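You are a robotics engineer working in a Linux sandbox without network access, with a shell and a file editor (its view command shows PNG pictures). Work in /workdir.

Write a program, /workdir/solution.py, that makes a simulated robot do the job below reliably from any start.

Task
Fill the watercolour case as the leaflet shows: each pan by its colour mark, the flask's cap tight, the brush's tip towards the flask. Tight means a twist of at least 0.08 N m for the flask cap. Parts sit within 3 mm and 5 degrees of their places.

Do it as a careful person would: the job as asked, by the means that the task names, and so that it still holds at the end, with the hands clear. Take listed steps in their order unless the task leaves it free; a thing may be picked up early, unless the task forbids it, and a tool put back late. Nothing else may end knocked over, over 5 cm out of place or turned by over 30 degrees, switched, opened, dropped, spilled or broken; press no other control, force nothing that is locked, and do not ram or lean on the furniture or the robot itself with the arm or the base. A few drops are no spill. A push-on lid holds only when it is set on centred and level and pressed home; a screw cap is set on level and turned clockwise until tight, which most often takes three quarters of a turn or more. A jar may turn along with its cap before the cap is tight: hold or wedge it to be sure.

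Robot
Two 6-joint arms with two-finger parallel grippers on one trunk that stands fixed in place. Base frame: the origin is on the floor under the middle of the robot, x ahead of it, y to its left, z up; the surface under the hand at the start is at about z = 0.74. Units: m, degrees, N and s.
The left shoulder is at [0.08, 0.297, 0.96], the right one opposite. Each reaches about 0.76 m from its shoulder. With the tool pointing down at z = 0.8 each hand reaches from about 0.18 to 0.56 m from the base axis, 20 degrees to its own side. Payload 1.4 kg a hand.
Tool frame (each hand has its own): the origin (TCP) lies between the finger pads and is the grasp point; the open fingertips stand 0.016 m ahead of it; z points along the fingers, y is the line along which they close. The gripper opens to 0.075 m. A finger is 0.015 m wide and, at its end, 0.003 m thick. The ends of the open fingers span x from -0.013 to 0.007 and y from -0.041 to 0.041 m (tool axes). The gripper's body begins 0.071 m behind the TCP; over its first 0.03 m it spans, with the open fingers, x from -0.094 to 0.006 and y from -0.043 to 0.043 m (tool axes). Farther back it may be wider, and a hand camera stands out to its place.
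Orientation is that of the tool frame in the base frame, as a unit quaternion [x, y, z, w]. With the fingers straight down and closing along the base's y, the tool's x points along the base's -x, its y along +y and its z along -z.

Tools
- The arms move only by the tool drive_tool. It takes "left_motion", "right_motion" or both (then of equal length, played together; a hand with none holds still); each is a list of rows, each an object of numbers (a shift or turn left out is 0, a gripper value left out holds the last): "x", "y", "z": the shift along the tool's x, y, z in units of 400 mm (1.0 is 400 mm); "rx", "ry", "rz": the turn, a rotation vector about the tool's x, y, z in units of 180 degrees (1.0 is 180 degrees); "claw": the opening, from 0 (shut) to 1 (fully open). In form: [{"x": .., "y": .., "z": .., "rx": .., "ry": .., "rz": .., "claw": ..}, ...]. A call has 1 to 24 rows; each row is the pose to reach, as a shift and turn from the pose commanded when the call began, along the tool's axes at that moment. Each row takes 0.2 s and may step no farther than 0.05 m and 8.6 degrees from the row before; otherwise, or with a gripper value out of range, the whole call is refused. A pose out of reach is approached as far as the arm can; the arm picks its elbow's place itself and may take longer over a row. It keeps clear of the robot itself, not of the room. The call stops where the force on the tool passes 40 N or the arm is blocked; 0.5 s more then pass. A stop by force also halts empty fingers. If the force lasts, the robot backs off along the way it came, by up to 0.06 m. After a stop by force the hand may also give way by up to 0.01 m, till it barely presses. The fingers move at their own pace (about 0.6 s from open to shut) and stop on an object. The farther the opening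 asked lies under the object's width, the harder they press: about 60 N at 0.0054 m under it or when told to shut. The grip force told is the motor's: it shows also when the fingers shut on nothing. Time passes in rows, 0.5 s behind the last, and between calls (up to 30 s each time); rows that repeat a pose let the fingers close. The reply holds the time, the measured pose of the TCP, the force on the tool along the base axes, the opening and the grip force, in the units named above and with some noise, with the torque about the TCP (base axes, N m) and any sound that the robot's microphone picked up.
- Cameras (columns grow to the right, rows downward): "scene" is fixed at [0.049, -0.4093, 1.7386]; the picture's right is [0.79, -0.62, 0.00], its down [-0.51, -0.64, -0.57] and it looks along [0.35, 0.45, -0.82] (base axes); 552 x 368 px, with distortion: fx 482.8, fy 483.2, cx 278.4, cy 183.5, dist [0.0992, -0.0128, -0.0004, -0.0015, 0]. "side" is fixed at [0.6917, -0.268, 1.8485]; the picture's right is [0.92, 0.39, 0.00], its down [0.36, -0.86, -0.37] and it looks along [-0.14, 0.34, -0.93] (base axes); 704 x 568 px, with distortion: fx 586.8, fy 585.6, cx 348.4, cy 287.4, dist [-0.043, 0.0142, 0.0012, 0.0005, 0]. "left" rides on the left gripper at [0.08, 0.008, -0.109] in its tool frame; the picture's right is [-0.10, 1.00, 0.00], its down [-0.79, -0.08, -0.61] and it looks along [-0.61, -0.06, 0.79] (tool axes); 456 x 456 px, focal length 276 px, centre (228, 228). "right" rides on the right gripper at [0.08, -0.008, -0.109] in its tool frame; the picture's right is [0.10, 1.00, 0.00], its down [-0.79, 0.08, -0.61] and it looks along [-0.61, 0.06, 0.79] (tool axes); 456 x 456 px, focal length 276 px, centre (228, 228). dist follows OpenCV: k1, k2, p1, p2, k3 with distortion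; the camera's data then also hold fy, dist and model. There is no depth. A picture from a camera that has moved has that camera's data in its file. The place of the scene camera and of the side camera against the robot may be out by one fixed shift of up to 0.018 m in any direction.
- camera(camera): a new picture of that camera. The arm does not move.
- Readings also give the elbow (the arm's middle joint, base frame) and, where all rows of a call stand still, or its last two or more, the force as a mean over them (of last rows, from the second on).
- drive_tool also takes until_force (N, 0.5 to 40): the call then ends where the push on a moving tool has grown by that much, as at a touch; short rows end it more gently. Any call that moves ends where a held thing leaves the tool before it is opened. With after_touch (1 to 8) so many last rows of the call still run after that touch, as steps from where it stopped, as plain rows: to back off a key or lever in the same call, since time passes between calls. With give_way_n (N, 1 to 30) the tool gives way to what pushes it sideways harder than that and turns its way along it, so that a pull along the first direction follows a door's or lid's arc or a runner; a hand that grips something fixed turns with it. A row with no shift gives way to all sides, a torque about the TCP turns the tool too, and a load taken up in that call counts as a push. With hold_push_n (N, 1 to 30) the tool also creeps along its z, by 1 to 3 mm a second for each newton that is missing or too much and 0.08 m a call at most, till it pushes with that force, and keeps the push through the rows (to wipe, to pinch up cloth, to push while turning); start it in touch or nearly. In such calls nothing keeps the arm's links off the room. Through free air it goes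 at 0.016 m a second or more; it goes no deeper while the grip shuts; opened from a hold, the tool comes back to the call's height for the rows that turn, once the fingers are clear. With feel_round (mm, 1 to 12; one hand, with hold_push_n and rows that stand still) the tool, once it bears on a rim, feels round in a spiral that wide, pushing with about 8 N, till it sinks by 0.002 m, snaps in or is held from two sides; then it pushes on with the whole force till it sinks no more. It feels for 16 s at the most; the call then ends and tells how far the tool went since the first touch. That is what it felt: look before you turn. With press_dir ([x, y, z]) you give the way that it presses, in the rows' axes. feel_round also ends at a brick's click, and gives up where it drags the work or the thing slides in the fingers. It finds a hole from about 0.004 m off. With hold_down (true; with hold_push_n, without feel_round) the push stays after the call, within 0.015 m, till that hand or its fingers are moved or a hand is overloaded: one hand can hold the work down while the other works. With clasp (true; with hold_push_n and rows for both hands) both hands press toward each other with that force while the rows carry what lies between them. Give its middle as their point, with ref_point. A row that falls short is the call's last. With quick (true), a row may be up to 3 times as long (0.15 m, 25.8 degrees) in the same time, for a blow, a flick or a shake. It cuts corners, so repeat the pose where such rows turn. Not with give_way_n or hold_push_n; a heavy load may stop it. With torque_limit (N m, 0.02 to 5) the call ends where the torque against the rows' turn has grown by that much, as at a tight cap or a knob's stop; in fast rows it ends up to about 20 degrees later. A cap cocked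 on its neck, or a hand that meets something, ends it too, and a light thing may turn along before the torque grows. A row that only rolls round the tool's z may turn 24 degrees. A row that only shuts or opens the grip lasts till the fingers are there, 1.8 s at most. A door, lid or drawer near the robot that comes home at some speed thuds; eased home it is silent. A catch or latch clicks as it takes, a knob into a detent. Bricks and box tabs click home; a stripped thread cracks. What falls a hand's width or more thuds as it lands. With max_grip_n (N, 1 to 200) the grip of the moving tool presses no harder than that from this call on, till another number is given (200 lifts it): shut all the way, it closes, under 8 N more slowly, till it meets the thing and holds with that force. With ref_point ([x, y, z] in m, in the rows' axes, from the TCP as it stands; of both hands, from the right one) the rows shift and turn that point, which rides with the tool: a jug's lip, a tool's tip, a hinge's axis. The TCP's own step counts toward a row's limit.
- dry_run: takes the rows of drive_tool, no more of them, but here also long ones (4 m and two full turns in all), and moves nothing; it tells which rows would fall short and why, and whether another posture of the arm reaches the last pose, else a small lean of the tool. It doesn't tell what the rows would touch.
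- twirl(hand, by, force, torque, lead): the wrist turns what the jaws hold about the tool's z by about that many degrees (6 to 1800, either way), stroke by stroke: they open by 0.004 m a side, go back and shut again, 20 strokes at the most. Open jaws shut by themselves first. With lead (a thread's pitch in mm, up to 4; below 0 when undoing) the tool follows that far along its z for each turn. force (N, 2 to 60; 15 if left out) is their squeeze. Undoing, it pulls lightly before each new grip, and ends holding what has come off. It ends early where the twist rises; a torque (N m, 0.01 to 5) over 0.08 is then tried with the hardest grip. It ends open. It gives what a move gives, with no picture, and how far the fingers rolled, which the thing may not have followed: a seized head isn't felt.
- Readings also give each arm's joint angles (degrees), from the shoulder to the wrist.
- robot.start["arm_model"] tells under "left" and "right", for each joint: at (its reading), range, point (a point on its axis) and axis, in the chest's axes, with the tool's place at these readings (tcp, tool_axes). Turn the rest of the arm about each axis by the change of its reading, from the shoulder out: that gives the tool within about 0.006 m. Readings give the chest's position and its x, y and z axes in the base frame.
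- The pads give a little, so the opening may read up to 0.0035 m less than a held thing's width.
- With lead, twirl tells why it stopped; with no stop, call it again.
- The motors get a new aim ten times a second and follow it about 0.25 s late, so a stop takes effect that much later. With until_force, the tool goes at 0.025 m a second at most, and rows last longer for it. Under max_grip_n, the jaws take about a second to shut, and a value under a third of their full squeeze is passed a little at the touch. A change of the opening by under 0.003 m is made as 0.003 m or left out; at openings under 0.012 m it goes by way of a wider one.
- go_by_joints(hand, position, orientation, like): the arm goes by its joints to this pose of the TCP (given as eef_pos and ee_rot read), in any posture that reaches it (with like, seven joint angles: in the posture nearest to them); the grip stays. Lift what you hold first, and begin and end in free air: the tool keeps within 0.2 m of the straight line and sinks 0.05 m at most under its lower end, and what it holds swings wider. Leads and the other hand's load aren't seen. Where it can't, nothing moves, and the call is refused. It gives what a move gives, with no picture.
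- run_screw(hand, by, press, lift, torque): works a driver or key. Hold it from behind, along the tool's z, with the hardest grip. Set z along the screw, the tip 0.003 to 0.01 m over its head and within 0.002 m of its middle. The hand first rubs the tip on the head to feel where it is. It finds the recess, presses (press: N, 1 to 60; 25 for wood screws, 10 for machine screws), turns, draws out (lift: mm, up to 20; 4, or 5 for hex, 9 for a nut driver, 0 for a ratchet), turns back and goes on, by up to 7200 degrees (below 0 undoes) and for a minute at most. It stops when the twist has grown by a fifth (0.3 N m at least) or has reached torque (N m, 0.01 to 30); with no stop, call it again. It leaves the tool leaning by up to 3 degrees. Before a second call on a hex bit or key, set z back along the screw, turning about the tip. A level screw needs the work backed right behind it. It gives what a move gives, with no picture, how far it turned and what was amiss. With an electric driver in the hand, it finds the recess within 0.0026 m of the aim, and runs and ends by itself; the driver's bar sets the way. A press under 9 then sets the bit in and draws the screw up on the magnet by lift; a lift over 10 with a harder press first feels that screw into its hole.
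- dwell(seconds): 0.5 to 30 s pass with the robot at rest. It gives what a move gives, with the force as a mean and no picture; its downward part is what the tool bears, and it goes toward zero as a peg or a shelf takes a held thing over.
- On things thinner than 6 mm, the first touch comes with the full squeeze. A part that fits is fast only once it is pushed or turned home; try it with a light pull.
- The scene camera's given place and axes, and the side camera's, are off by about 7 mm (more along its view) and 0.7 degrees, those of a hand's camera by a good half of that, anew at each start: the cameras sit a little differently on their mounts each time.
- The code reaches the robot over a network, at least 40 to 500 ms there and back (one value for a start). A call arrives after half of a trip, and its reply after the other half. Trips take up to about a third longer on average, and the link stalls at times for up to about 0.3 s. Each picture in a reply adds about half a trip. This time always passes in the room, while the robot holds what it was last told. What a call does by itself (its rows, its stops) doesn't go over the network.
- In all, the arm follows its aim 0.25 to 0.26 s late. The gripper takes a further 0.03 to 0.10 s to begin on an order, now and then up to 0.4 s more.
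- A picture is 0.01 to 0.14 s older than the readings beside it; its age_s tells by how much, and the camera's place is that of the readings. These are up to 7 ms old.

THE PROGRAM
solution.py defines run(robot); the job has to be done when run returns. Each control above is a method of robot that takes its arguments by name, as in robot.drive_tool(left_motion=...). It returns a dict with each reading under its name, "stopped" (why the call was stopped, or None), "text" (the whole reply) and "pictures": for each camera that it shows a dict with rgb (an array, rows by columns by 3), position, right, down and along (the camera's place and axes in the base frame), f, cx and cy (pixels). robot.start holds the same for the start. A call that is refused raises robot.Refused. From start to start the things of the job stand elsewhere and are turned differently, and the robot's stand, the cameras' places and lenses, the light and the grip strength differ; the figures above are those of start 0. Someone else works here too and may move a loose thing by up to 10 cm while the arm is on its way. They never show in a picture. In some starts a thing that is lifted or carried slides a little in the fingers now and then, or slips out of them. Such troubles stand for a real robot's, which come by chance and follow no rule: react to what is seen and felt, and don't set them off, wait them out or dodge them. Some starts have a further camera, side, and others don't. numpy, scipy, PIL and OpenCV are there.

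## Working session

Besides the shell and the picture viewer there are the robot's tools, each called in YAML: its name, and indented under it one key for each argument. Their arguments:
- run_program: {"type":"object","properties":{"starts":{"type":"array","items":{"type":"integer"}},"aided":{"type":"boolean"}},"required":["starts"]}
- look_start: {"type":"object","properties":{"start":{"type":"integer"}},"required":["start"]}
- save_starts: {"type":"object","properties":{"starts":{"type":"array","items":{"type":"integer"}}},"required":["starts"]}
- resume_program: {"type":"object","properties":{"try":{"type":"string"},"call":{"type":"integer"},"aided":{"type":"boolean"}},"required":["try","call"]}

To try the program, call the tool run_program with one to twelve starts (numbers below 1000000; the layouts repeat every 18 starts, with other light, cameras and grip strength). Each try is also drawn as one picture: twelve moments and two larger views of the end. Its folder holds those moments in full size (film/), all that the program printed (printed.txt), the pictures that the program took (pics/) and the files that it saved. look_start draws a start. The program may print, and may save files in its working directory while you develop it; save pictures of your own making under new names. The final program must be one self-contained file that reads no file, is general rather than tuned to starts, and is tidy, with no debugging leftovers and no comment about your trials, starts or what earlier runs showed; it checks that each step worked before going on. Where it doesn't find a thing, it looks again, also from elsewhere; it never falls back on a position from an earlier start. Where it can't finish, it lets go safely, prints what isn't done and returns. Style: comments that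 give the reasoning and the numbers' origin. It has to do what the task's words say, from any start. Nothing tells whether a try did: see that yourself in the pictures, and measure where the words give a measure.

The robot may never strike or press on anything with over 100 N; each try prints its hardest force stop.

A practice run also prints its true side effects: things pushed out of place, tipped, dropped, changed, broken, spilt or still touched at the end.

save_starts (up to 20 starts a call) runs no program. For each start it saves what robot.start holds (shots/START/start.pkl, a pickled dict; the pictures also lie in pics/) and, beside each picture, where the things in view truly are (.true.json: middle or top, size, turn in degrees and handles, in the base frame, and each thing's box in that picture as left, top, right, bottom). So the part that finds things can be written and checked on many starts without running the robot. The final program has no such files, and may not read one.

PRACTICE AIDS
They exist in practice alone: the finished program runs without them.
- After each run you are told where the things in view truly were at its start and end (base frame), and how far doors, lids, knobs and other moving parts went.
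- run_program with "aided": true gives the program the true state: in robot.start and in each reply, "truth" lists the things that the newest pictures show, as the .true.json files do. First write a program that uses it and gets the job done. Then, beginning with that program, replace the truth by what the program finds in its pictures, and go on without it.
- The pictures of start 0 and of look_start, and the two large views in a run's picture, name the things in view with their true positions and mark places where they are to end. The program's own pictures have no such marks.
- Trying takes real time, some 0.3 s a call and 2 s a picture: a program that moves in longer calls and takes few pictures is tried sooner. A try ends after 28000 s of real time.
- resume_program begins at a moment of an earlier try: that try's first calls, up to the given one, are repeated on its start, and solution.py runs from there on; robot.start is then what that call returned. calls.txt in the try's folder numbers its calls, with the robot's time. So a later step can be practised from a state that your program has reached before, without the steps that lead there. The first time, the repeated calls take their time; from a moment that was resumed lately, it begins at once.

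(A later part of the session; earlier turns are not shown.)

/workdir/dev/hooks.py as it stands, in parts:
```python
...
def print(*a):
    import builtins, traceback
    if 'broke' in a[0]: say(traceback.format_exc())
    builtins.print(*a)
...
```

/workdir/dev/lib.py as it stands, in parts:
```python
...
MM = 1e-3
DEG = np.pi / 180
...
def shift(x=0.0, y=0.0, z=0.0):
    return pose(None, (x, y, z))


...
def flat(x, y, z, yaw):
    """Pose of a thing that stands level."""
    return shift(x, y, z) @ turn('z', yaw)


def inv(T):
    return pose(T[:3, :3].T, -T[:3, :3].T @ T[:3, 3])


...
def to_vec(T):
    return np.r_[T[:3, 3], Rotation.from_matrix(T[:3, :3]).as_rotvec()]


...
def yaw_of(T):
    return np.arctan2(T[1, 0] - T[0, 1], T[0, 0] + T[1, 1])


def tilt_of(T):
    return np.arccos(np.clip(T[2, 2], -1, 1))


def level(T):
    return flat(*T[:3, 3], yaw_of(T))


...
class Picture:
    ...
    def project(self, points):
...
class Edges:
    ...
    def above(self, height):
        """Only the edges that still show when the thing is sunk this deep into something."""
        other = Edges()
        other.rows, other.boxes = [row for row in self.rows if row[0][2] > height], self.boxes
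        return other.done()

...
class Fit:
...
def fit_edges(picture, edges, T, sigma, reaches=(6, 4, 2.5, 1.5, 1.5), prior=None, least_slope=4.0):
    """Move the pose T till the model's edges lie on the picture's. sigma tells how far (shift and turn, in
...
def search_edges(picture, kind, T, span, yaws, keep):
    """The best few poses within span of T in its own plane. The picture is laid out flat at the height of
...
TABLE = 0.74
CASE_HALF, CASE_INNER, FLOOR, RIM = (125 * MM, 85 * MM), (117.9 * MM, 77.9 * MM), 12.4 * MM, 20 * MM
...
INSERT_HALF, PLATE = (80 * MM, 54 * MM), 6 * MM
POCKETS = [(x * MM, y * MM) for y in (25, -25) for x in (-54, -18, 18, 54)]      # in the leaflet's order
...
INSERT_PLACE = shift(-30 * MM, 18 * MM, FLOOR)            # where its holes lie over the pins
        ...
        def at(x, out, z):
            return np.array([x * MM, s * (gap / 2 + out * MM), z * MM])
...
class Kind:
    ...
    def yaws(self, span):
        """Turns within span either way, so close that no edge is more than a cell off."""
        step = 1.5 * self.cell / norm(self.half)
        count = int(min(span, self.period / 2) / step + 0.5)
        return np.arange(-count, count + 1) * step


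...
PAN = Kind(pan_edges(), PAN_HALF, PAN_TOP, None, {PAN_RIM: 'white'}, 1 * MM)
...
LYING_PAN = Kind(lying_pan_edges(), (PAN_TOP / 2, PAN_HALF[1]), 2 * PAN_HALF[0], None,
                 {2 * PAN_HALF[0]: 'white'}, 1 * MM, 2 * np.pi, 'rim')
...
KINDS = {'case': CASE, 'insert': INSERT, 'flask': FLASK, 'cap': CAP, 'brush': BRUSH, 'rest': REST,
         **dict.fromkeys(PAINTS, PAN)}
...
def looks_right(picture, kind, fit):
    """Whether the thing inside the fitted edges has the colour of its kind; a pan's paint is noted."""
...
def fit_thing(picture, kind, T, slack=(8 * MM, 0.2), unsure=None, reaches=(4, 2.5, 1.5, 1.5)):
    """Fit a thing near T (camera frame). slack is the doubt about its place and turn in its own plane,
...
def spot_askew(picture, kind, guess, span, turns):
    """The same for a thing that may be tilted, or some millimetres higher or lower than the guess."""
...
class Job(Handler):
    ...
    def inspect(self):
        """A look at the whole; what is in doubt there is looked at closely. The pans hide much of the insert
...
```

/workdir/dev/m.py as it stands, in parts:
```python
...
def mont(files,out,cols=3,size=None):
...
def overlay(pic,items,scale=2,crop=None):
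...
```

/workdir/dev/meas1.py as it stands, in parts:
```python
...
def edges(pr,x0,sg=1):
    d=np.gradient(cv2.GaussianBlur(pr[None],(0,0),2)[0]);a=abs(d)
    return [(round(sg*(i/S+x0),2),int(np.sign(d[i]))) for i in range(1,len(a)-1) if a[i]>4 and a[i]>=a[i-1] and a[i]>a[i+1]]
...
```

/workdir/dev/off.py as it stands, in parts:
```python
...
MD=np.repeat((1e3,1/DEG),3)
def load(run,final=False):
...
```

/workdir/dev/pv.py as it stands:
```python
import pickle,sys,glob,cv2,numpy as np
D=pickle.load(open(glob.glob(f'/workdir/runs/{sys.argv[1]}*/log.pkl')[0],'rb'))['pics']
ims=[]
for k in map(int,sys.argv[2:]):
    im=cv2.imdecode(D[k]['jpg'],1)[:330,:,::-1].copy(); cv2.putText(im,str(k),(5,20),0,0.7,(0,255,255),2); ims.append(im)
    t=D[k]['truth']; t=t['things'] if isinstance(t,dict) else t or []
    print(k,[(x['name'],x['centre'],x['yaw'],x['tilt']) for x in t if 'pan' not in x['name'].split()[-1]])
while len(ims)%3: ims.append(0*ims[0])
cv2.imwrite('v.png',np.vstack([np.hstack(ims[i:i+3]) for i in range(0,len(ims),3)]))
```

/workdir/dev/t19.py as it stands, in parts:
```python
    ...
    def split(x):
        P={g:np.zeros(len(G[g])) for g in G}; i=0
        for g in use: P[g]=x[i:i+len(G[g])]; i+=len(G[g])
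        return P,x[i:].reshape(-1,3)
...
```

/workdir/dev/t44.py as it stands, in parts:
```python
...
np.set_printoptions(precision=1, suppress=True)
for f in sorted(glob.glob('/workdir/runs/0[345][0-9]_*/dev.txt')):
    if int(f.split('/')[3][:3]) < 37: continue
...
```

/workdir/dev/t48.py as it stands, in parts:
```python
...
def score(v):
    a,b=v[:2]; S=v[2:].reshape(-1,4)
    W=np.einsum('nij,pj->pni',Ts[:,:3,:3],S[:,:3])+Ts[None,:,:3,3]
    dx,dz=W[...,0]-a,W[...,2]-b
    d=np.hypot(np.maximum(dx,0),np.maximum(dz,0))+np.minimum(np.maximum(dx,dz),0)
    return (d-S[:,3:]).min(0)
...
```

```bash
cd /workdir/dev; cat > t52.py <<'E'
from off import *
P,_=load('065_start179')
def dbg(p,kind,guess,span,turns,keep=3):
    st=search_edges(p,kind,inv(p.T)@guess,span,kind.yaws(turns),keep); out=[]
    for T in st:
        f=fit_thing(p,kind,T,reaches=(2.5,1.5,1.5)); ok=looks_right(p,kind,f)
        print(p.number,f.count,round(f.share,2),round(f.whole,2),ok,getattr(f,'colour',None),f.world[:3,3]*1e3,{k:tuple(map(int,v)) for k,v in f.parts.items()}); out.append(f)
    return out
items=[];ps=[]
for k in (129,131,103):
    p=P[k]; f=dbg(p,PAN,level(p.at['black']),0.02,12*DEG,2); ps.append(p); items.append([(PAN.edges,f[0].T,(0,255,0))])
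for k in (66,67,68,76):
    p=P[k]; T=inv(p.T)@P[k+1].at['case']@INSERT_PLACE@shift(*POCKETS[0]); e=PAN.edges.above(PLATE+2*MM)
    f=fit_edges(p,e,T,np.array([0.7 * MM, 0.7 * MM, 0.5 * MM, 0.5 * DEG, 0.5 * DEG, 1 * DEG]),(4,2,1.5,1.5))
    print(k,f.count,round(f.share,2),{k:tuple(map(int,v)) for k,v in f.parts.items()}); ps.append(p); items.append([(e,f.T,(255,0,255))])
p=P[105]; near=p.at['black']
for form in ('lying pan','upturned pan'):
  for rise in (0,FLOOR,RIM+4*MM):
    for f in spot_askew(p,KINDS[form],flat(*near[:2,3],TABLE+rise,yaw_of(near)),0.12,np.pi)[:2]:
        print(form,f.count,round(f.share,2),round(f.whole,2),f.world[:3,3]*1e3,round(tilt_of(f.world)/DEG),f.colour); last=f if f.share>0.8 else globals().get('last')
ps.append(p); items.append([(LYING_PAN.edges,last.T,(255,0,255))])
ims=[]
for p,it in zip(ps,items):
    u=p.project(it[0][1][:3,3][None])[0].astype(int)
    ims.append(m.overlay(p,it,4,(u[0]-45,u[1]-45,u[0]+45,u[1]+45)))
m.mont(ims,'/workdir/dev/v.png',4)
E
python t52.py
```

```text
Traceback (most recent call last):
  File "/workdir/dev/t52.py", line 11, in <module>
    p=P[k]; f=dbg(p,PAN,level(p.at['black']),0.02,12*DEG,2); ps.append(p); items.append([(PAN.edges,f[0].T,(0,255,0))])
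                                                                                                    ~^^^
IndexError: list index out of range
```

View /workdir/dev/v.png

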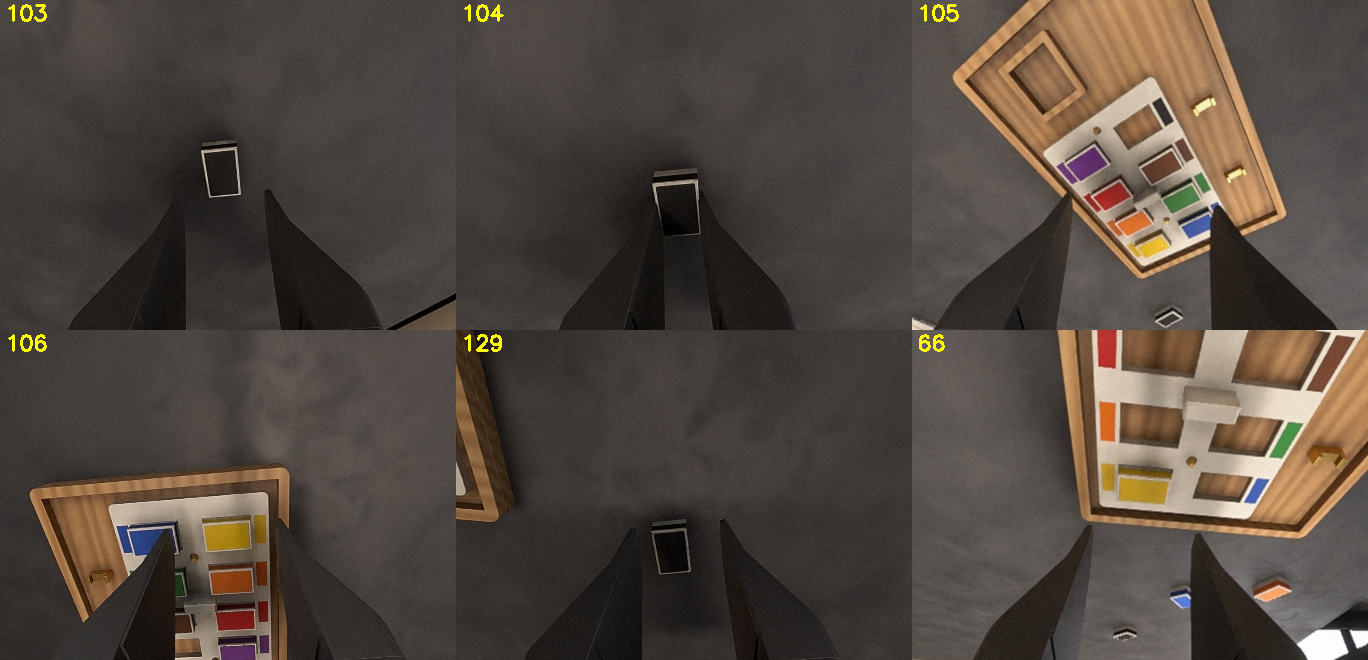

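```bash
cd /workdir/dev; sed -n 253,293p ../parts/p2_vision.py; sed -n 30,39p ../parts/p2_vision.py;  sed -n 165,192p ../parts/p3_models.py
```

```text
def slope_spectra(picture, channel, grid, size):
    """The picture laid out flat on this grid of points, as the spectra of its slopes and of where it is seen."""
    seen = cv2.erode(picture.sees(grid).astype(np.float32), np.ones((3, 3)))
    distance = np.median(grid[seen > 0, 2] if seen.any() else 1)
    pixels_per_cell = norm(grid[0, 1] - grid[0, 0]) * picture.focal[0] / distance
    smooth = cv2.GaussianBlur(picture.channel(channel), (0, 0), max(0.3, 0.4 * pixels_per_cell))
    view = cv2.GaussianBlur(sample(smooth, picture.project(grid)), (0, 0), 0.7)
    slope = np.dstack([cv2.Sobel(view, cv2.CV_32F, 1, 0), cv2.Sobel(view, cv2.CV_32F, 0, 1)]) / 8
    # Slopes saturate at a few times the pictures' grain, so that the light hardly matters; a point that
    # is in view and finds no slope counts against the pose.
    field = np.dstack([slope / (norm(slope)[..., None] + 4.0), np.full_like(seen, -0.2)]) * seen[..., None]
    return [cv2.dft(np.pad(layer, (0, size - len(grid)))) for layer in cv2.split(field)]


def search_edges(picture, kind, T, span, yaws, keep):
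    """The best few poses within span of T in its own plane. The picture is laid out flat at the height of
    each of the thing's top faces, and the slopes in it are matched with that face's edges for each yaw."""
    edges, cell = kind.edges, kind.cell
    arm, half = int(norm(edges.points[:, :2]).max() / cell) + 2, int(span / cell) + 1
    ticks = np.arange(-arm - half, arm + half + 1) * cell
    size, scores = cv2.getOptimalDFTSize(len(ticks)), np.zeros((len(yaws), 2 * half + 1, 2 * half + 1), np.float32)
    for top, channel in kind.tops.items():
        use = (abs(edges.points[:, 2] - top) < 0.4 * MM) & (edges.bright[:, 2] == 0)
        points, bright = edges.points[use] / cell, unit(edges.bright[use])
        grid = np.stack(np.broadcast_arrays(ticks, ticks[:, None], top), -1)
        spectra = slope_spectra(picture, channel, apply(T, grid), size)
        for yaw, score in zip(yaws, scores):
            R = turn('z', yaw)[:2, :2]
            at, weight = points[:, :2] @ R.T + arm, np.insert(bright[:, :2] @ R.T, 2, 1.0, 1) / len(points)
            stencil = np.zeros((3, size, size), np.float32)
            for corner in itertools.product((0, 1), repeat=2):
                cells = np.floor(at).astype(int) + corner
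                np.add.at(stencil, (slice(None), cells[:, 1], cells[:, 0]), weight.T * np.prod(1 - abs(at - cells), 1))
            product = sum(cv2.mulSpectrums(a, cv2.dft(b), 0, conjB=True) for a, b in zip(spectra, stencil))
            score += cv2.idft(product, flags=cv2.DFT_SCALE | cv2.DFT_REAL_OUTPUT)[:len(score), :len(score)]
    score, best_yaw, found = scores.max(0), scores.argmax(0), []
    while len(found) < keep and score.max() > 0.08:
        row, column = np.unravel_index(score.argmax(), score.shape)
        found.append(T @ flat((column - half) * cell, (row - half) * cell, 0, yaws[best_yaw[row, column]]))
        cv2.circle(score, (int(column), int(row)), int(10 * MM / cell), 0, -1)
    return found
    def rgb(self):
        """Freed of the camera's own brightness and colour cast."""
        return (self.raw * self.calibration.gain).astype(np.float32)

    def channel(self, name):
        if name not in self._channels:
            self._channels[name] = (self.rgb.min(2) if name == 'white'
                                    else self.rgb @ np.array(CHANNELS[name], np.float32))
        return self._channels[name]

        return np.arange(-count, count + 1) * step


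CASE_SOLIDS = (case_edges().boxes + [((x, BRUSH_PLACE[1, 3], 18 * MM), (3 * MM, 8 * MM, 6.3 * MM)) for x in CRADLES]
               + [(apply(INSERT_PLACE, (*hole, 6 * MM)), (2.6 * MM, 2.6 * MM, 6 * MM)) for hole in HOLES])
TAB_SOLID = ((0, 0, (TAB_TOP + PLATE) / 2), (*TAB_HALF, (TAB_TOP - PLATE) / 2))
FLASK_SOLIDS = [((0, 0, SHOULDER / 2), (*FLASK_HALF, SHOULDER / 2)),
                ((0, 0, FLASK_TOP / 2), (9 * MM, 9 * MM, FLASK_TOP / 2))]
# The brush's rest, in the frame of the brush that lies on it: a plate and two notched blocks.
REST_SOLIDS = [(np.array(centre) * MM, np.array(half) * MM) for centre, half in (
    ((-8, 0, -14.5), (45, 16, 2.5)), ((-41, 0, -7), (3, 9, 6)), ((25, 0, -7), (3, 9, 6)))]

CASE = Kind(case_edges(), CASE_HALF, SOCKET_TOP, CASE_SOLIDS, {RIM: 'red'}, 4 * MM, telling='socket')
INSERT = Kind(insert_edges(), INSERT_HALF, PLATE, [TAB_SOLID], {PLATE: 'white'}, 2.5 * MM, telling='holes')
PAN = Kind(pan_edges(), PAN_HALF, PAN_TOP, None, {PAN_RIM: 'white'}, 1 * MM)
FLASK = Kind(flask_edges(), FLASK_HALF, FLASK_TOP, FLASK_SOLIDS, {SHOULDER: 'cold', FLASK_TOP: 'blue'},
             1.5 * MM, np.pi / 2)
CAP = Kind(cap_edges(), (CAP_RADIUS,) * 2, CAP_TOP, None, {CAP_TOP: 'white'}, 1.5 * MM, 1e-9)
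BRUSH = Kind(brush_edges(), BRUSH_HALF, BRUSH_HALF[1], [((0, 0, 0), (*BRUSH_HALF, BRUSH_HALF[1]))],
             {0.0: 'crimson', 4.8 * MM: 'crimson'}, 2 * MM, 2 * np.pi, 'ferrule')
# What slips from the fingers may tumble. A quarter turn about its y stands it up, or lays the upturned pan on its side.
LYING_FLASK = Kind(lying_flask_edges(), (SHOULDER / 2, FLASK_HALF[0]), 2 * FLASK_HALF[0], None,
                   {2 * FLASK_HALF[0]: 'cold'}, 1.5 * MM, telling='neck')
LYING_PAN = Kind(lying_pan_edges(), (PAN_TOP / 2, PAN_HALF[1]), 2 * PAN_HALF[0], None,
                 {2 * PAN_HALF[0]: 'white'}, 1 * MM, 2 * np.pi, 'rim')
UPTURNED_PAN = Kind(Edges().block((0, 0), PAN_HALF, PAN_TOP - BAND_FOOT, PAN_TOP, 'white', 'foot').done(),
                    PAN_HALF, PAN_TOP, None, {PAN_TOP: 'white'}, 1 * MM)
REST = Kind(None, (53 * MM, 16 * MM), 0.0, REST_SOLIDS, None, None)
```

```bash
cd /workdir/dev; cat > t53.py <<'E'
from off import *
import lib,inspect,re
src=inspect.getsource(lib.search_edges).replace("    while len(found)","    SC.append(score.max())\n    while len(found)")
lib.SC=[]; exec(src,lib.__dict__)
for run in sorted(glob.glob('/workdir/runs/06[125]_*'))+sorted(glob.glob('/workdir/runs/059_*')):
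    L=open(run+'/dev.txt').read()
    ks=[(int(k),n) for k,n in re.findall(r'see p(\d+) (black|brown|yellow) 20.0m',L)]
    P,_=load(run.split('/')[-1]); out=[]
    for k,n in ks:
        p=P[k]; at=P[k+1].at.get(n) if 'see p%d %s 20.0m 209.4m = True'%(k,n) in L else p.at[n]
        lib.search_edges(p,PAN,inv(p.T)@level(at),0.02,PAN.yaws(12*DEG),1); out.append(f'{n[:3]} {lib.SC[-1]:.2f}')
    print(run[-12:],*out)
E
python t53.py
```

```text
061_start159 yel 0.43 bro 0.50 bla 0.57
061_start162 yel 0.58 bro 0.52 bla 0.55
061_start163 yel 0.54 bro 0.58 bla 0.40
061_start164 yel -0.11 yel 0.58 bro 0.58 bla 0.54
061_start165 yel 0.58 yel 0.55 bro 0.43 bla 0.53
061_start172 yel 0.48 bro -0.12 bro 0.50 bla 0.41
062_start167 yel 0.56 bro 0.44 bla 0.52
062_start168 yel 0.55 bro 0.55 bla 0.48
062_start169 yel 0.60 bro 0.54 bla 0.56
062_start170 yel 0.49 bro -0.10 bro 0.62 bla 0.56 bla 0.58
062_start171 yel 0.58 bro 0.46 bla 0.56
062_start182 yel 0.54 bro 0.57 bla 0.54
065_start173 yel 0.58 bro 0.58 bla 0.52
065_start174 yel 0.59 bro 0.57 bla 0.59
065_start175 yel 0.52 bro 0.55 bla 0.58
065_start176 yel 0.54 bro 0.54 bla 0.58
065_start178 yel 0.60 bro 0.52 bla 0.57
065_start179 yel 0.51 bro 0.51 bla 0.56 bla 0.06 bla 0.51
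059_start157 yel -0.09 yel 0.49 bro 0.52 bla 0.55
059_start158 yel 0.57 bro 0.56 bla 0.60
059_start159 yel 0.60 yel 0.33 bro 0.41 bla 0.56
059_start160 yel 0.58 bro 0.49 bla 0.53
059_start161 yel -0.15 yel 0.48 bro 0.50 bla 0.58
059_start166 yel 0.48 bro 0.50 bla 0.45
```

```bash
cd /workdir/dev; cat > t52.py <<'E'
from off import *
P,_=load('065_start179')
items=[];ps=[]
for k in (129,131):
    p=P[k]; print(p.gap,p.q/DEG,p.T[:3,3],p.at['black'][:3,3],p.calibration.gain); ps.append(p); items.append([(PAN.edges,inv(p.T)@p.at['black'],(0,255,0))])
for k in (66,67,68,76):
    p=P[k]; T=inv(p.T)@P[k+1].at['case']@INSERT_PLACE@shift(*POCKETS[0]); e=PAN.edges.above(PLATE+2*MM)
    f=fit_edges(p,e,T,np.array([0.7 * MM, 0.7 * MM, 0.5 * MM, 0.5 * DEG, 0.5 * DEG, 1 * DEG]),(4,2,1.5,1.5))
    print(k,f.count,round(f.share,2),{str(k):tuple(map(int,v)) for k,v in f.parts.items()},to_vec(inv(T)@f.T)*MD); ps.append(p); items.append([(e,f.T,(255,0,255))])
p=P[105]; near=p.at['black']
for form in ('lying pan','upturned pan'):
  for rise in (0,FLOOR,RIM+4*MM):
    for f in spot_askew(p,KINDS[form],flat(*near[:2,3],TABLE+rise,yaw_of(near)),0.12,np.pi)[:2]:
        print(form,f.count,round(f.share,2),round(f.whole,2),f.world[:3,3]*1e3,round(tilt_of(f.world)/DEG),f.colour); last=f if f.share>0.8 else globals().get('last')
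ps.append(p); items.append([(LYING_PAN.edges,last.T,(255,0,255))])
ims=[]
for p,it in zip(ps,items):
    u=p.project(it[0][1][:3,3][None])[0].astype(int)
    ims.append(m.overlay(p,it,4,(u[0]-45,u[1]-45,u[0]+45,u[1]+45)))
m.mont(ims,'/workdir/dev/v.png',4)
E
python t52.py; awk '$1>=464 && $1<=470' ../runs/065_start179/dev.txt
```

```text
0.0425 [-8.69 57.48 61.88 66.1   1.05 12.45] [0.4  0.23 0.91] [0.48 0.23 0.74] [0.97 1.06 1.13]
0.0425 [-8.87 57.49 59.87 66.51  1.03 12.41] [0.41 0.23 0.91] [0.48 0.23 0.74] [0.97 1.06 1.13]
66 45 0.78 {'paint': (18, 22), 'rim': (27, 36)} [-1.01  0.46  0.12 -0.13 -0.68  0.28]
67 55 0.81 {'paint': (31, 32), 'rim': (24, 36)} [-0.8   0.81  0.18  0.26 -0.95  0.11]
68 53 0.78 {'paint': (32, 32), 'rim': (21, 36)} [-0.6   0.52  0.31  0.07 -0.8  -0.14]
76 48 0.77 {'paint': (24, 26), 'rim': (24, 36)} [ 0.2   0.85  0.34 -0.41  0.18  0.34]
lying pan 31 0.79 0.79 [413.39  77.39 742.19] 22 [208.2  198.15 151.54]
lying pan 25 0.64 0.64 [409.83  72.93 747.35] 23 [172.12 162.67 138.  ]
lying pan 34 0.87 0.87 [414.76 119.12 756.03] 35 [242.26 245.79 235.63]
lying pan 28 0.76 0.76 [418.11 109.33 756.73] 17 [238.69 243.56 234.32]
lying pan 30 0.67 0.67 [392.36  67.06 762.7 ] 9 [176.1  174.34 165.9 ]
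lying pan 29 0.64 0.64 [392.97  66.95 762.26] 7 [175.46 175.13 166.15]
upturned pan 26 0.81 0.81 [338.04  11.32 743.63] 31 [177.34 178.01 172.29]
upturned pan 25 0.78 0.78 [336.85  42.67 739.17] 4 [189.68 187.28 183.26]
upturned pan 28 0.88 0.88 [386.94 104.92 748.55] 23 [218.78 220.87 211.75]
upturned pan 24 0.75 0.75 [386.71 103.53 749.16] 19 [220.   223.19 213.  ]
upturned pan 26 0.81 0.81 [384.89 100.71 752.76] 20 [219.75 222.38 212.3 ]
upturned pan 20 0.62 0.62 [379.13  39.92 762.44] 33 [161.36 160.32 154.94]
 466  < search = True 
 466  > install black
 466   > pick black 
 468     see p129 black 20.0m 209.4m = False (484.7,225.3,-0.1,-84.9)true(482,228,0,-85,t0)
 468     see p129 black 130.0m 3141.6m = False (484.7,225.3,-0.1,-84.9)true(482,228,0,-85,t0)
 468    > search black
 470      see p130 black 160.0m 3141.6m = True (485.0,225.1,-0.6,-85.0)true(482,228,0,-85,t0)
 470    < search = True 
```

View /workdir/dev/v.png

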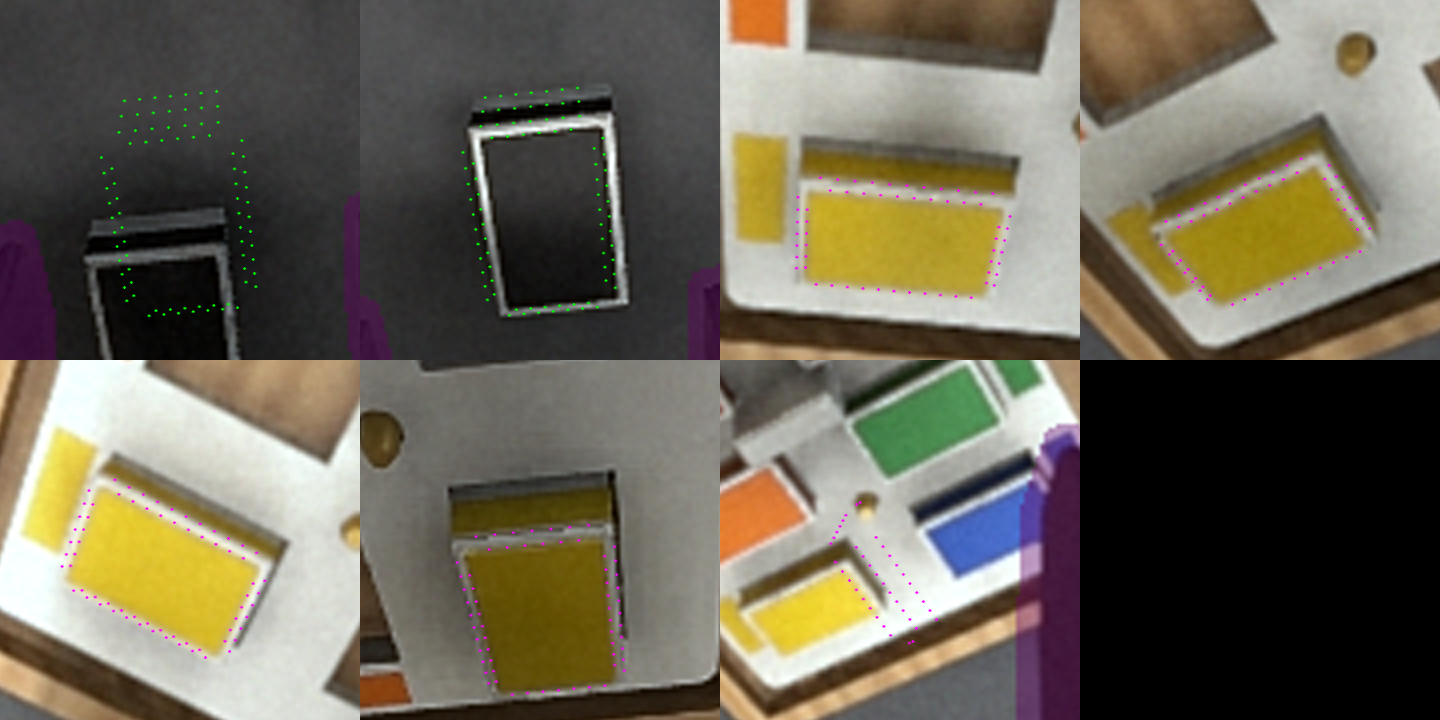

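```bash
cd /workdir/dev; sed -n 462,474p ../runs/065_start179/calls.txt; python - <<'E'
from lib import *
import pickle,json,glob
np.set_printoptions(precision=1,suppress=True,linewidth=200)
M=pickle.load(open('../runs/065_start179/moves.pkl','rb'))
for m in M:
    if 463<=m['call']<=472: print(m['call'],m['side'],m['q0']/DEG,len(m['path']),m['cmd']/DEG,m['q']/DEG,m['ok'])
    if m['call']==467: print(m['path']/DEG)
E
ls ../runs/065_start179/pics | tail -32 | head -12
```

```text
462 857.7 s camera
463 861.5 s drive_tool
464 861.6 s camera
465 866.3 s drive_tool
466 866.4 s camera
467 875.3 s drive_tool
468 875.4 s camera
469 878.0 s drive_tool
470 878.1 s camera
471 880.6 s drive_tool
472 880.7 s camera
473 882.8 s drive_tool
474 883.8 s drive_tool
463 left [53.  26.2 67.8 79.7  1.9  1. ] 6 [33.6 50.6 29.2 80.4  1.6 -0.4] [33.6 50.3 28.8 80.8  1.7 -0.3] True
465 left [33.6 50.3 28.8 80.8  1.7 -0.3] 10 [-5.4 54.1 22.3 83.8  1.  -1. ] [-5.2 55.1 20.4 84.7  0.8 -1.4] True
467 left [-5.2 55.1 20.4 84.7  0.8 -1.4] 8 [-8.8 57.9 60.5 66.1  1.  12.7] [-8.7 57.5 62.  66.2  1.  12.5] True
[[-5.8 55.1 26.3 82.6  0.8  0.9]
 [-6.4 55.2 32.3 80.6  0.9  3.3]
 [-7.  55.2 38.2 78.5  0.9  5.6]
 [-7.6 55.2 44.1 76.5  0.9  8. ]
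 [-8.2 55.3 50.  74.4  1.  10.3]
 [-8.8 55.3 56.  72.4  1.  12.7]
 [-8.8 56.1 58.2 69.3  1.  12.7]
 [-8.8 57.2 60.  66.5  1.  12.7]]
469 left [-8.7 57.5 62.  66.2  1.  12.5] 6 [-10.8  41.2  72.7  61.6   1.1  -0.9] [-10.7  41.9  72.5  61.5   1.2  -0.6] True
471 left [-10.7  41.9  72.5  61.5   1.2  -0.6] 5 [-8.8 58.  60.4 66.1  1.  12.6] [-8.9 57.6 59.6 66.8  1.1 12.5] True
529_left.json
529_left.png
537_left.json
537_left.png
541_right.json
541_right.png
544_right.json
544_right.png
548_right.json
548_right.png
556_right.json
556_right.png
```

```bash
cd /workdir/dev; python pv.py 065_start179 129 131 130 | cut -c1-20; cat ../runs/065_start179/pics/468_left.json | cut -c1-600; echo; cat ../runs/065_start179/pics/472_left.json | cut -c1-600
```

```text
129 [('watercolour c
131 [('watercolour c
130 [('watercolour c
{"position": [0.4049, 0.088, 0.9939], "right": [-0.9744, 0.225, 0.0026], "down": [0.2104, 0.9067, 0.3656], "along": [0.0799, 0.3568, -0.9308], "f": 276.2, "cx": 228.0, "cy": 228.0, "age_s": 0.027}
cat: ../runs/065_start179/pics/472_left.json: No such file or directory
```

View /workdir/dev/v.png

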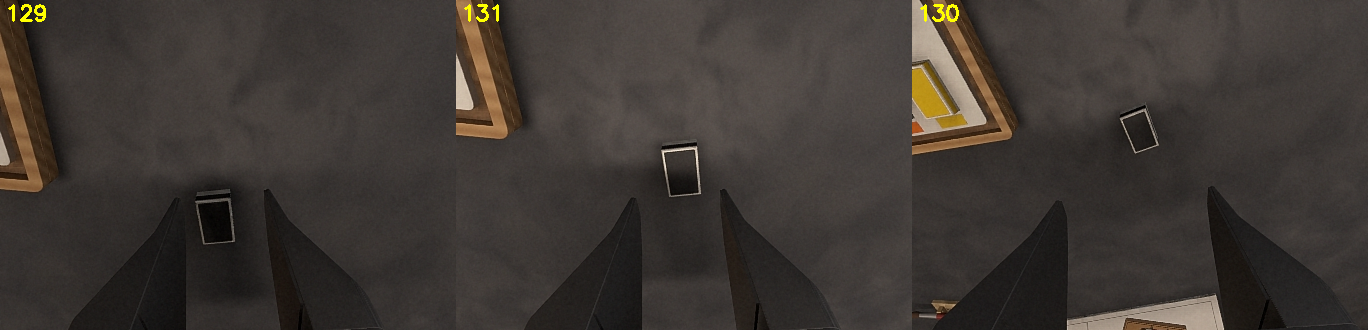

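```bash
cd /workdir; wc -l parts/*.py; cat parts/p0_head.py parts/p4_hand.py
```

```text
    11 parts/p0_head.py
   147 parts/p1_geom.py
   293 parts/p2_vision.py
   192 parts/p3_models.py
   229 parts/p4_hand.py
   431 parts/p5_find.py
   265 parts/p6_plan.py
   276 parts/p7_job.py
   354 parts/p8_steps.py
  2198 total
"""Fill the watercolour case: insert, eight pans by their colour marks, flask, cap screwed tight, brush.

The parts have about 0.5 mm of play and the arms' readings are off by several millimetres and degrees, so:
  1. The hand cameras scan the table. Things are found by fitting models of their edges to the pictures.
  2. Views of the case, which stands level on the table, give each arm's joint offsets and camera mount.
  3. The case is dragged to where both arms reach into it with their fingers about upright.
  4. Each part is looked at, taken, measured in the fingers against the case, and felt into its place.
  5. A picture has to show it there. What has slipped, tumbled or been moved is looked for and taken again.

Lengths are in metres and angles in radians, unless MM or DEG stands beside them.
"""


# ---------------------------------------------------------------- one arm with its camera

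class Calibration:
    """What lies between an arm's readings and the truth: an offset for each joint (6 values), the camera's
    place on its mount (6) and a shift and tilt of the arm's base (5). It is found from views of the case,
    which is known to stand level on the table, and from the look of the fingers."""

    # The task names errors of 2 to 6 degrees at the tool, and about 4 mm and 0.4 degrees at the mount.
    SPREAD = np.r_[[1 * DEG] * 3, [2.5 * DEG] * 3, [4 * MM] * 3, [0.5 * DEG] * 3, [15 * MM] * 3, [0.6 * DEG] * 2]
    PLAY = 0.12 * DEG            # the joints' backlash, which no offset accounts for

    def __init__(self, side, given_mount):
        self.side, self.given_mount = side, given_mount
        self.values, self.gain = np.zeros(len(self.SPREAD)), np.ones(3)
        self.views, self.fingers, self.anchors = [], None, {}

    @property
    def known(self):
        return len(self.views) > 3

    @property
    def mount(self):
        return from_vec(self.values[6:12]) @ self.given_mount

    @property
    def base(self):
        return shift(*ARM_BASE[self.side]) @ from_vec([*self.values[12:], 0]) @ shift(*-ARM_BASE[self.side])

    def tool(self, q):
        """True pose of the tool at these joint readings."""
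        return self.base @ forward(self.side, q + self.values[:6])

    def readings(self, T):
        """Joint readings at which the tool truly is at T."""
        return joints_for(self.side, inv(self.base) @ T) - self.values[:6]

    def slopes(self, q, T):
        """How each value shifts and turns a frame T that rides on the camera, in that frame's axes."""
        frames = [inv(T) @ self.base @ F for F in joint_frames(self.side, q + self.values[:6])]
        joints = [adjoint(F)[:, axis] for F, axis in zip(frames, (5, 4, 4, 4, 3, 5))]
        return np.column_stack([*joints, adjoint(frames[6]), adjoint(inv(T) @ shift(*ARM_BASE[self.side]))[:, :5]])

    def solve(self):
        """Least squares over the views (joint readings, fit, number of the case's place at the time)."""
        places = {place: self.tool(q) @ self.mount @ fit.T for q, fit, place in self.views}
        places = {place: flat(*T[:2, 3], TABLE, yaw_of(T)) for place, T in places.items()}
        count = len(self.values)
        unknowns = np.eye(count + 3 * len(places))
        own, of_place = unknowns[:count], dict(zip(places, unknowns[count:].reshape(-1, 3, len(unknowns))))
        usual = tool_pose((0.35, ARM_BASE[self.side][1], 0.8), 0.0)
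        for iteration in range(8):
            terms = []          # slopes, what is missing, and its covariance
            for q, fit, place in self.views:
                T = self.tool(q) @ self.mount @ fit.T
                J = self.slopes(q, T)
                terms.append((J @ own - np.eye(6)[:, (0, 1, 5)] @ of_place[place], to_vec(inv(T) @ places[place]),
                              fit.covariance() + self.PLAY ** 2 * J[:, :6] @ J[:, :6].T))
            if self.fingers:
                terms.append((own[6:12], to_vec(inv(self.mount @ self.fingers.T)), self.fingers.covariance()))
            for place in self.anchors.keys() & places.keys():      # where the other arm has seen the case
                terms.append((of_place[place], to_vec(inv(places[place]) @ self.anchors[place])[[0, 1, 5]],
                              np.diag([2 * MM, 2 * MM, 0.5 * DEG]) ** 2))
            # However the tool is turned from its reading, the task puts its place within some millimetres.
            q = joints_for(self.side, usual)
            J = self.slopes(q, self.tool(q))[:3]
            J[:, 6:12] = 0
            terms.append((J @ own, (inv(self.tool(q)) @ usual)[:3, 3], np.eye(3) * (6 * MM) ** 2))
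            normal = own.T @ np.diag(self.SPREAD ** -2 - 1) @ own + unknowns
            right = -own.T @ (self.values / self.SPREAD ** 2)
            for J, miss, covariance in terms:
                weight = np.linalg.inv(covariance)
                if iteration > 2:          # by now a view that still disagrees is a wrong one
                    weight /= 1 + miss @ weight @ miss / 20
                normal += J.T @ weight @ J
                right += J.T @ weight @ miss
            step = np.linalg.solve(normal, right)
            self.values = self.values + own @ step
            for place, rows in of_place.items():
                x, y, yaw = rows @ step
                places[place] = places[place] @ flat(x, y, 0, yaw)


def into_trunk(T):
    """How far the hand is too near the trunk at these poses. Below the shoulders the robot keeps the camera ahead
    of x = 0.186 m and the middle of the gripper's body ahead of 0.235 m; the rest is for the readings' error."""
    camera, body = (T[..., :3, :3] @ point + T[..., :3, 3] for point in ((0.08, 0, -0.109), (-0.044, 0, -0.09)))
    return np.maximum((0.2 - camera[..., 0]) * (camera[..., 2] < 1.02),
                      (0.245 - body[..., 0]) * (body[..., 2] < 0.98)).clip(0)


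class Hand:
    """Moves one arm in true poses. The rows of a call count from the last command, so that is kept here."""

    # Friction leaves each joint about this far short of its command, so it is led by as much.
    LEAD = np.array([0.2, 0.7, 0.5, 0.35, 0.3, 0.35]) * DEG
    FULL_GAP = 0.075
    BODY_ROW = 312               # the gripper's body fills the hand camera's picture from here down

    def __init__(self, robot, side):
        self.robot, self.side = robot, side
        self.outward = 1 if side == 'left' else -1
        self.take(robot.dwell(seconds=0.5))
        self.command, self.astray, self.hold, self.other = self.read, False, None, None
        self.misses = []          # poses that the arm didn't get to, or in which it failed to grasp
        given = Picture(robot.camera(camera=side)['pictures'][side]).given
        self.calibration = Calibration(side, inv(self.read) @ given)

    def take(self, reply):
        self.reply = reply
        self.read = pose(Rotation.from_quat(reply[self.side + '_ee_rot']).as_matrix(), reply[self.side + '_eef_pos'])
        self.q, self.gap = joints_for(self.side, self.read), reply[self.side + '_finger_gap']
        self.twist = reply[self.side + '_moment'][2]

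    @property
    def pose(self):
        return self.calibration.tool(self.q)

    def azimuth(self, p):
        return np.arctan2(*(np.asarray(p)[:2] - ARM_BASE[self.side][:2])[::-1])

    def margin(self, T):
        """Angle to the nearest joint limit at one true pose or a stack of them."""
        q = self.calibration.readings(T)
        return np.where(into_trunk(T) > 0, -1.0, np.minimum(q - JOINT_LOW, JOINT_HIGH - q).min(-1))

    def drive(self, commands, gap=None, **options):
        """Send the commands (poses as read) in as few calls as may be. False if the arm was stopped or
        fell short; the robot then counts on from poses that it doesn't tell, for the resting arm too."""
        steps = []
        for T in commands:          # a row may step 0.05 m and 8.6 degrees
            last = steps[-1] if steps else self.command
            change = to_vec(inv(last) @ T)
            count = 1 + int(max(norm(change[:3]) / 0.048, norm(change[3:]) / (8 * DEG)))
            steps += [between(last, T, (k + 1) / count) for k in range(count)]
        while steps:
            batch, steps = steps[:20], steps[20:]          # 20 rows stay under half a turn
            rows = [dict(zip(('x', 'y', 'z', 'rx', 'ry', 'rz'),
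                             map(float, to_vec(inv(self.command) @ T).round(7) / np.repeat((0.4, np.pi), 3))))
                    for T in batch]
            if gap is not None:
                rows[0]['claw'] = float(np.clip(gap / self.FULL_GAP, 0, 1))
            self.take(self.robot.drive_tool(**{self.side + '_motion': rows}, **options))
            if self.reply['stopped'] or 'out of reach' in self.reply['text']:
                for hand in (self, self.other):
                    hand.command, hand.astray = hand.read, True
                return False
            self.command = batch[-1]
            self.astray |= norm(self.read[:3, 3] - self.command[:3, 3]) > 0.03          # twice the arm's sag
        return True

    def fingers(self, gap):
        self.drive([self.command], gap)

    def follow(self, path, gap=None, rest=1, **options):
        """Go along true poses, each joint led by its friction in the way that it moves, and rest for some rows."""
        commands, before = [], self.q
        for q in self.calibration.readings(np.array(path)):
            lead = self.LEAD * np.clip((q - before) / (0.15 * DEG), -1, 1)
            commands.append(forward(self.side, np.clip(q + lead, JOINT_LOW, JOINT_HIGH)))
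            before = q
        rest = 10 if before[2] < 40 * DEG else rest          # a nearly straight arm needs 2 s to stop creeping
        return self.drive(commands + rest * commands[-1:], gap, **options)

    def move(self, *goals, speed=0.1, gap=None, **options):
        """In straight lines through the goals at about that many metres a second; a row takes 0.2 s."""
        path = [self.pose]
        for T in goals:
            start = path[-1]
            change = to_vec(inv(start) @ T)
            count = 1 + int(max(norm(change[:3]), 0.25 * norm(change[3:])) / (0.2 * speed))
            path += [between(start, T, (k + 1) / count) for k in range(count)]
        return self.follow(path[1:], gap, **options)

    def lifted(self, T, rise):
        """T raised; where that would overstretch the arm it is also drawn towards the shoulder."""
        inward = unit(ARM_BASE[self.side][:2] - T[:2, 3])
        raised = np.array([shift(*inward * back, max(rise, 0.0)) @ T for back in np.arange(0, 0.1, 0.004)])
        return raised[np.argmax(self.margin(raised) >= min(self.margin(T), 10 * DEG) - 1e-6)]

    def rise(self, by, speed=0.1):
        """Straight up into free air, where go_by_joints can make a lost command known again."""
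        done = self.move(self.lifted(self.pose, by), speed=speed)
        if self.astray:
            T = self.read
            try:
                self.take(self.robot.go_by_joints(
                    hand=self.side, position=T[:3, 3].tolist(), like=list(self.reply[self.side + '_joint angles']),
                    orientation=Rotation.from_matrix(T[:3, :3]).as_quat().tolist()))
                self.command, self.astray = T, False
            except self.robot.Refused:
                pass
        return done

    def route(self, T, height):
        """A way to T with evenly turning joints and with the TCP at that height or above."""
        start = self.pose
        ends = [self.lifted(end, height - end[2, 3]) for end in (start, T)]
        q = self.calibration.readings(np.array(ends))
        count = 1 + int(max(abs(q[1] - q[0]).max() / (7 * DEG), norm(ends[1][:3, 3] - ends[0][:3, 3]) / 0.035))
        across = [self.calibration.tool(q[0] + (q[1] - q[0]) * k / count) for k in range(count + 1)]
        across = [self.lifted(step, height - step[2, 3]) for step in across]
        across = [shift(into_trunk(step)) @ step for step in across]

        def upright(a, b):
            shares = np.linspace(0, 1, 2 + int(norm(a[:3, 3] - b[:3, 3]) / 0.02))
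            return [between(a, b, share) for share in shares[1:-1]]

        path = upright(start, ends[0]) + across + upright(ends[1], T) + [T]
        return [b for a, b in zip([start] + path, path) if norm(to_vec(inv(a) @ b)) > 1e-4] or [T]

    def travel(self, T, height=TABLE + 0.1, gap=None):
        """To T and well to rest, as a picture is older than its pose."""
        for higher in (0, 0.04):
            if self.astray:
                self.rise(0.03)
            if self.follow(self.route(T, height + higher), gap, rest=3):
                return True
        self.misses.append(T)
        return False

    def look(self):
        """A picture from the hand, with the fingers masked and the camera's true pose in T."""
        picture = Picture(self.robot.camera(camera=self.side)['pictures'][self.side], self.calibration)
        picture.clear[self.BODY_ROW:] = 0
        for hull in finger_hulls(self.gap):       # an unknown mount may be off by 7 mm, or 14 pixels
            picture.cover(apply(inv(self.calibration.mount), hull), 2 if self.calibration.fingers else 14)
        return picture
```

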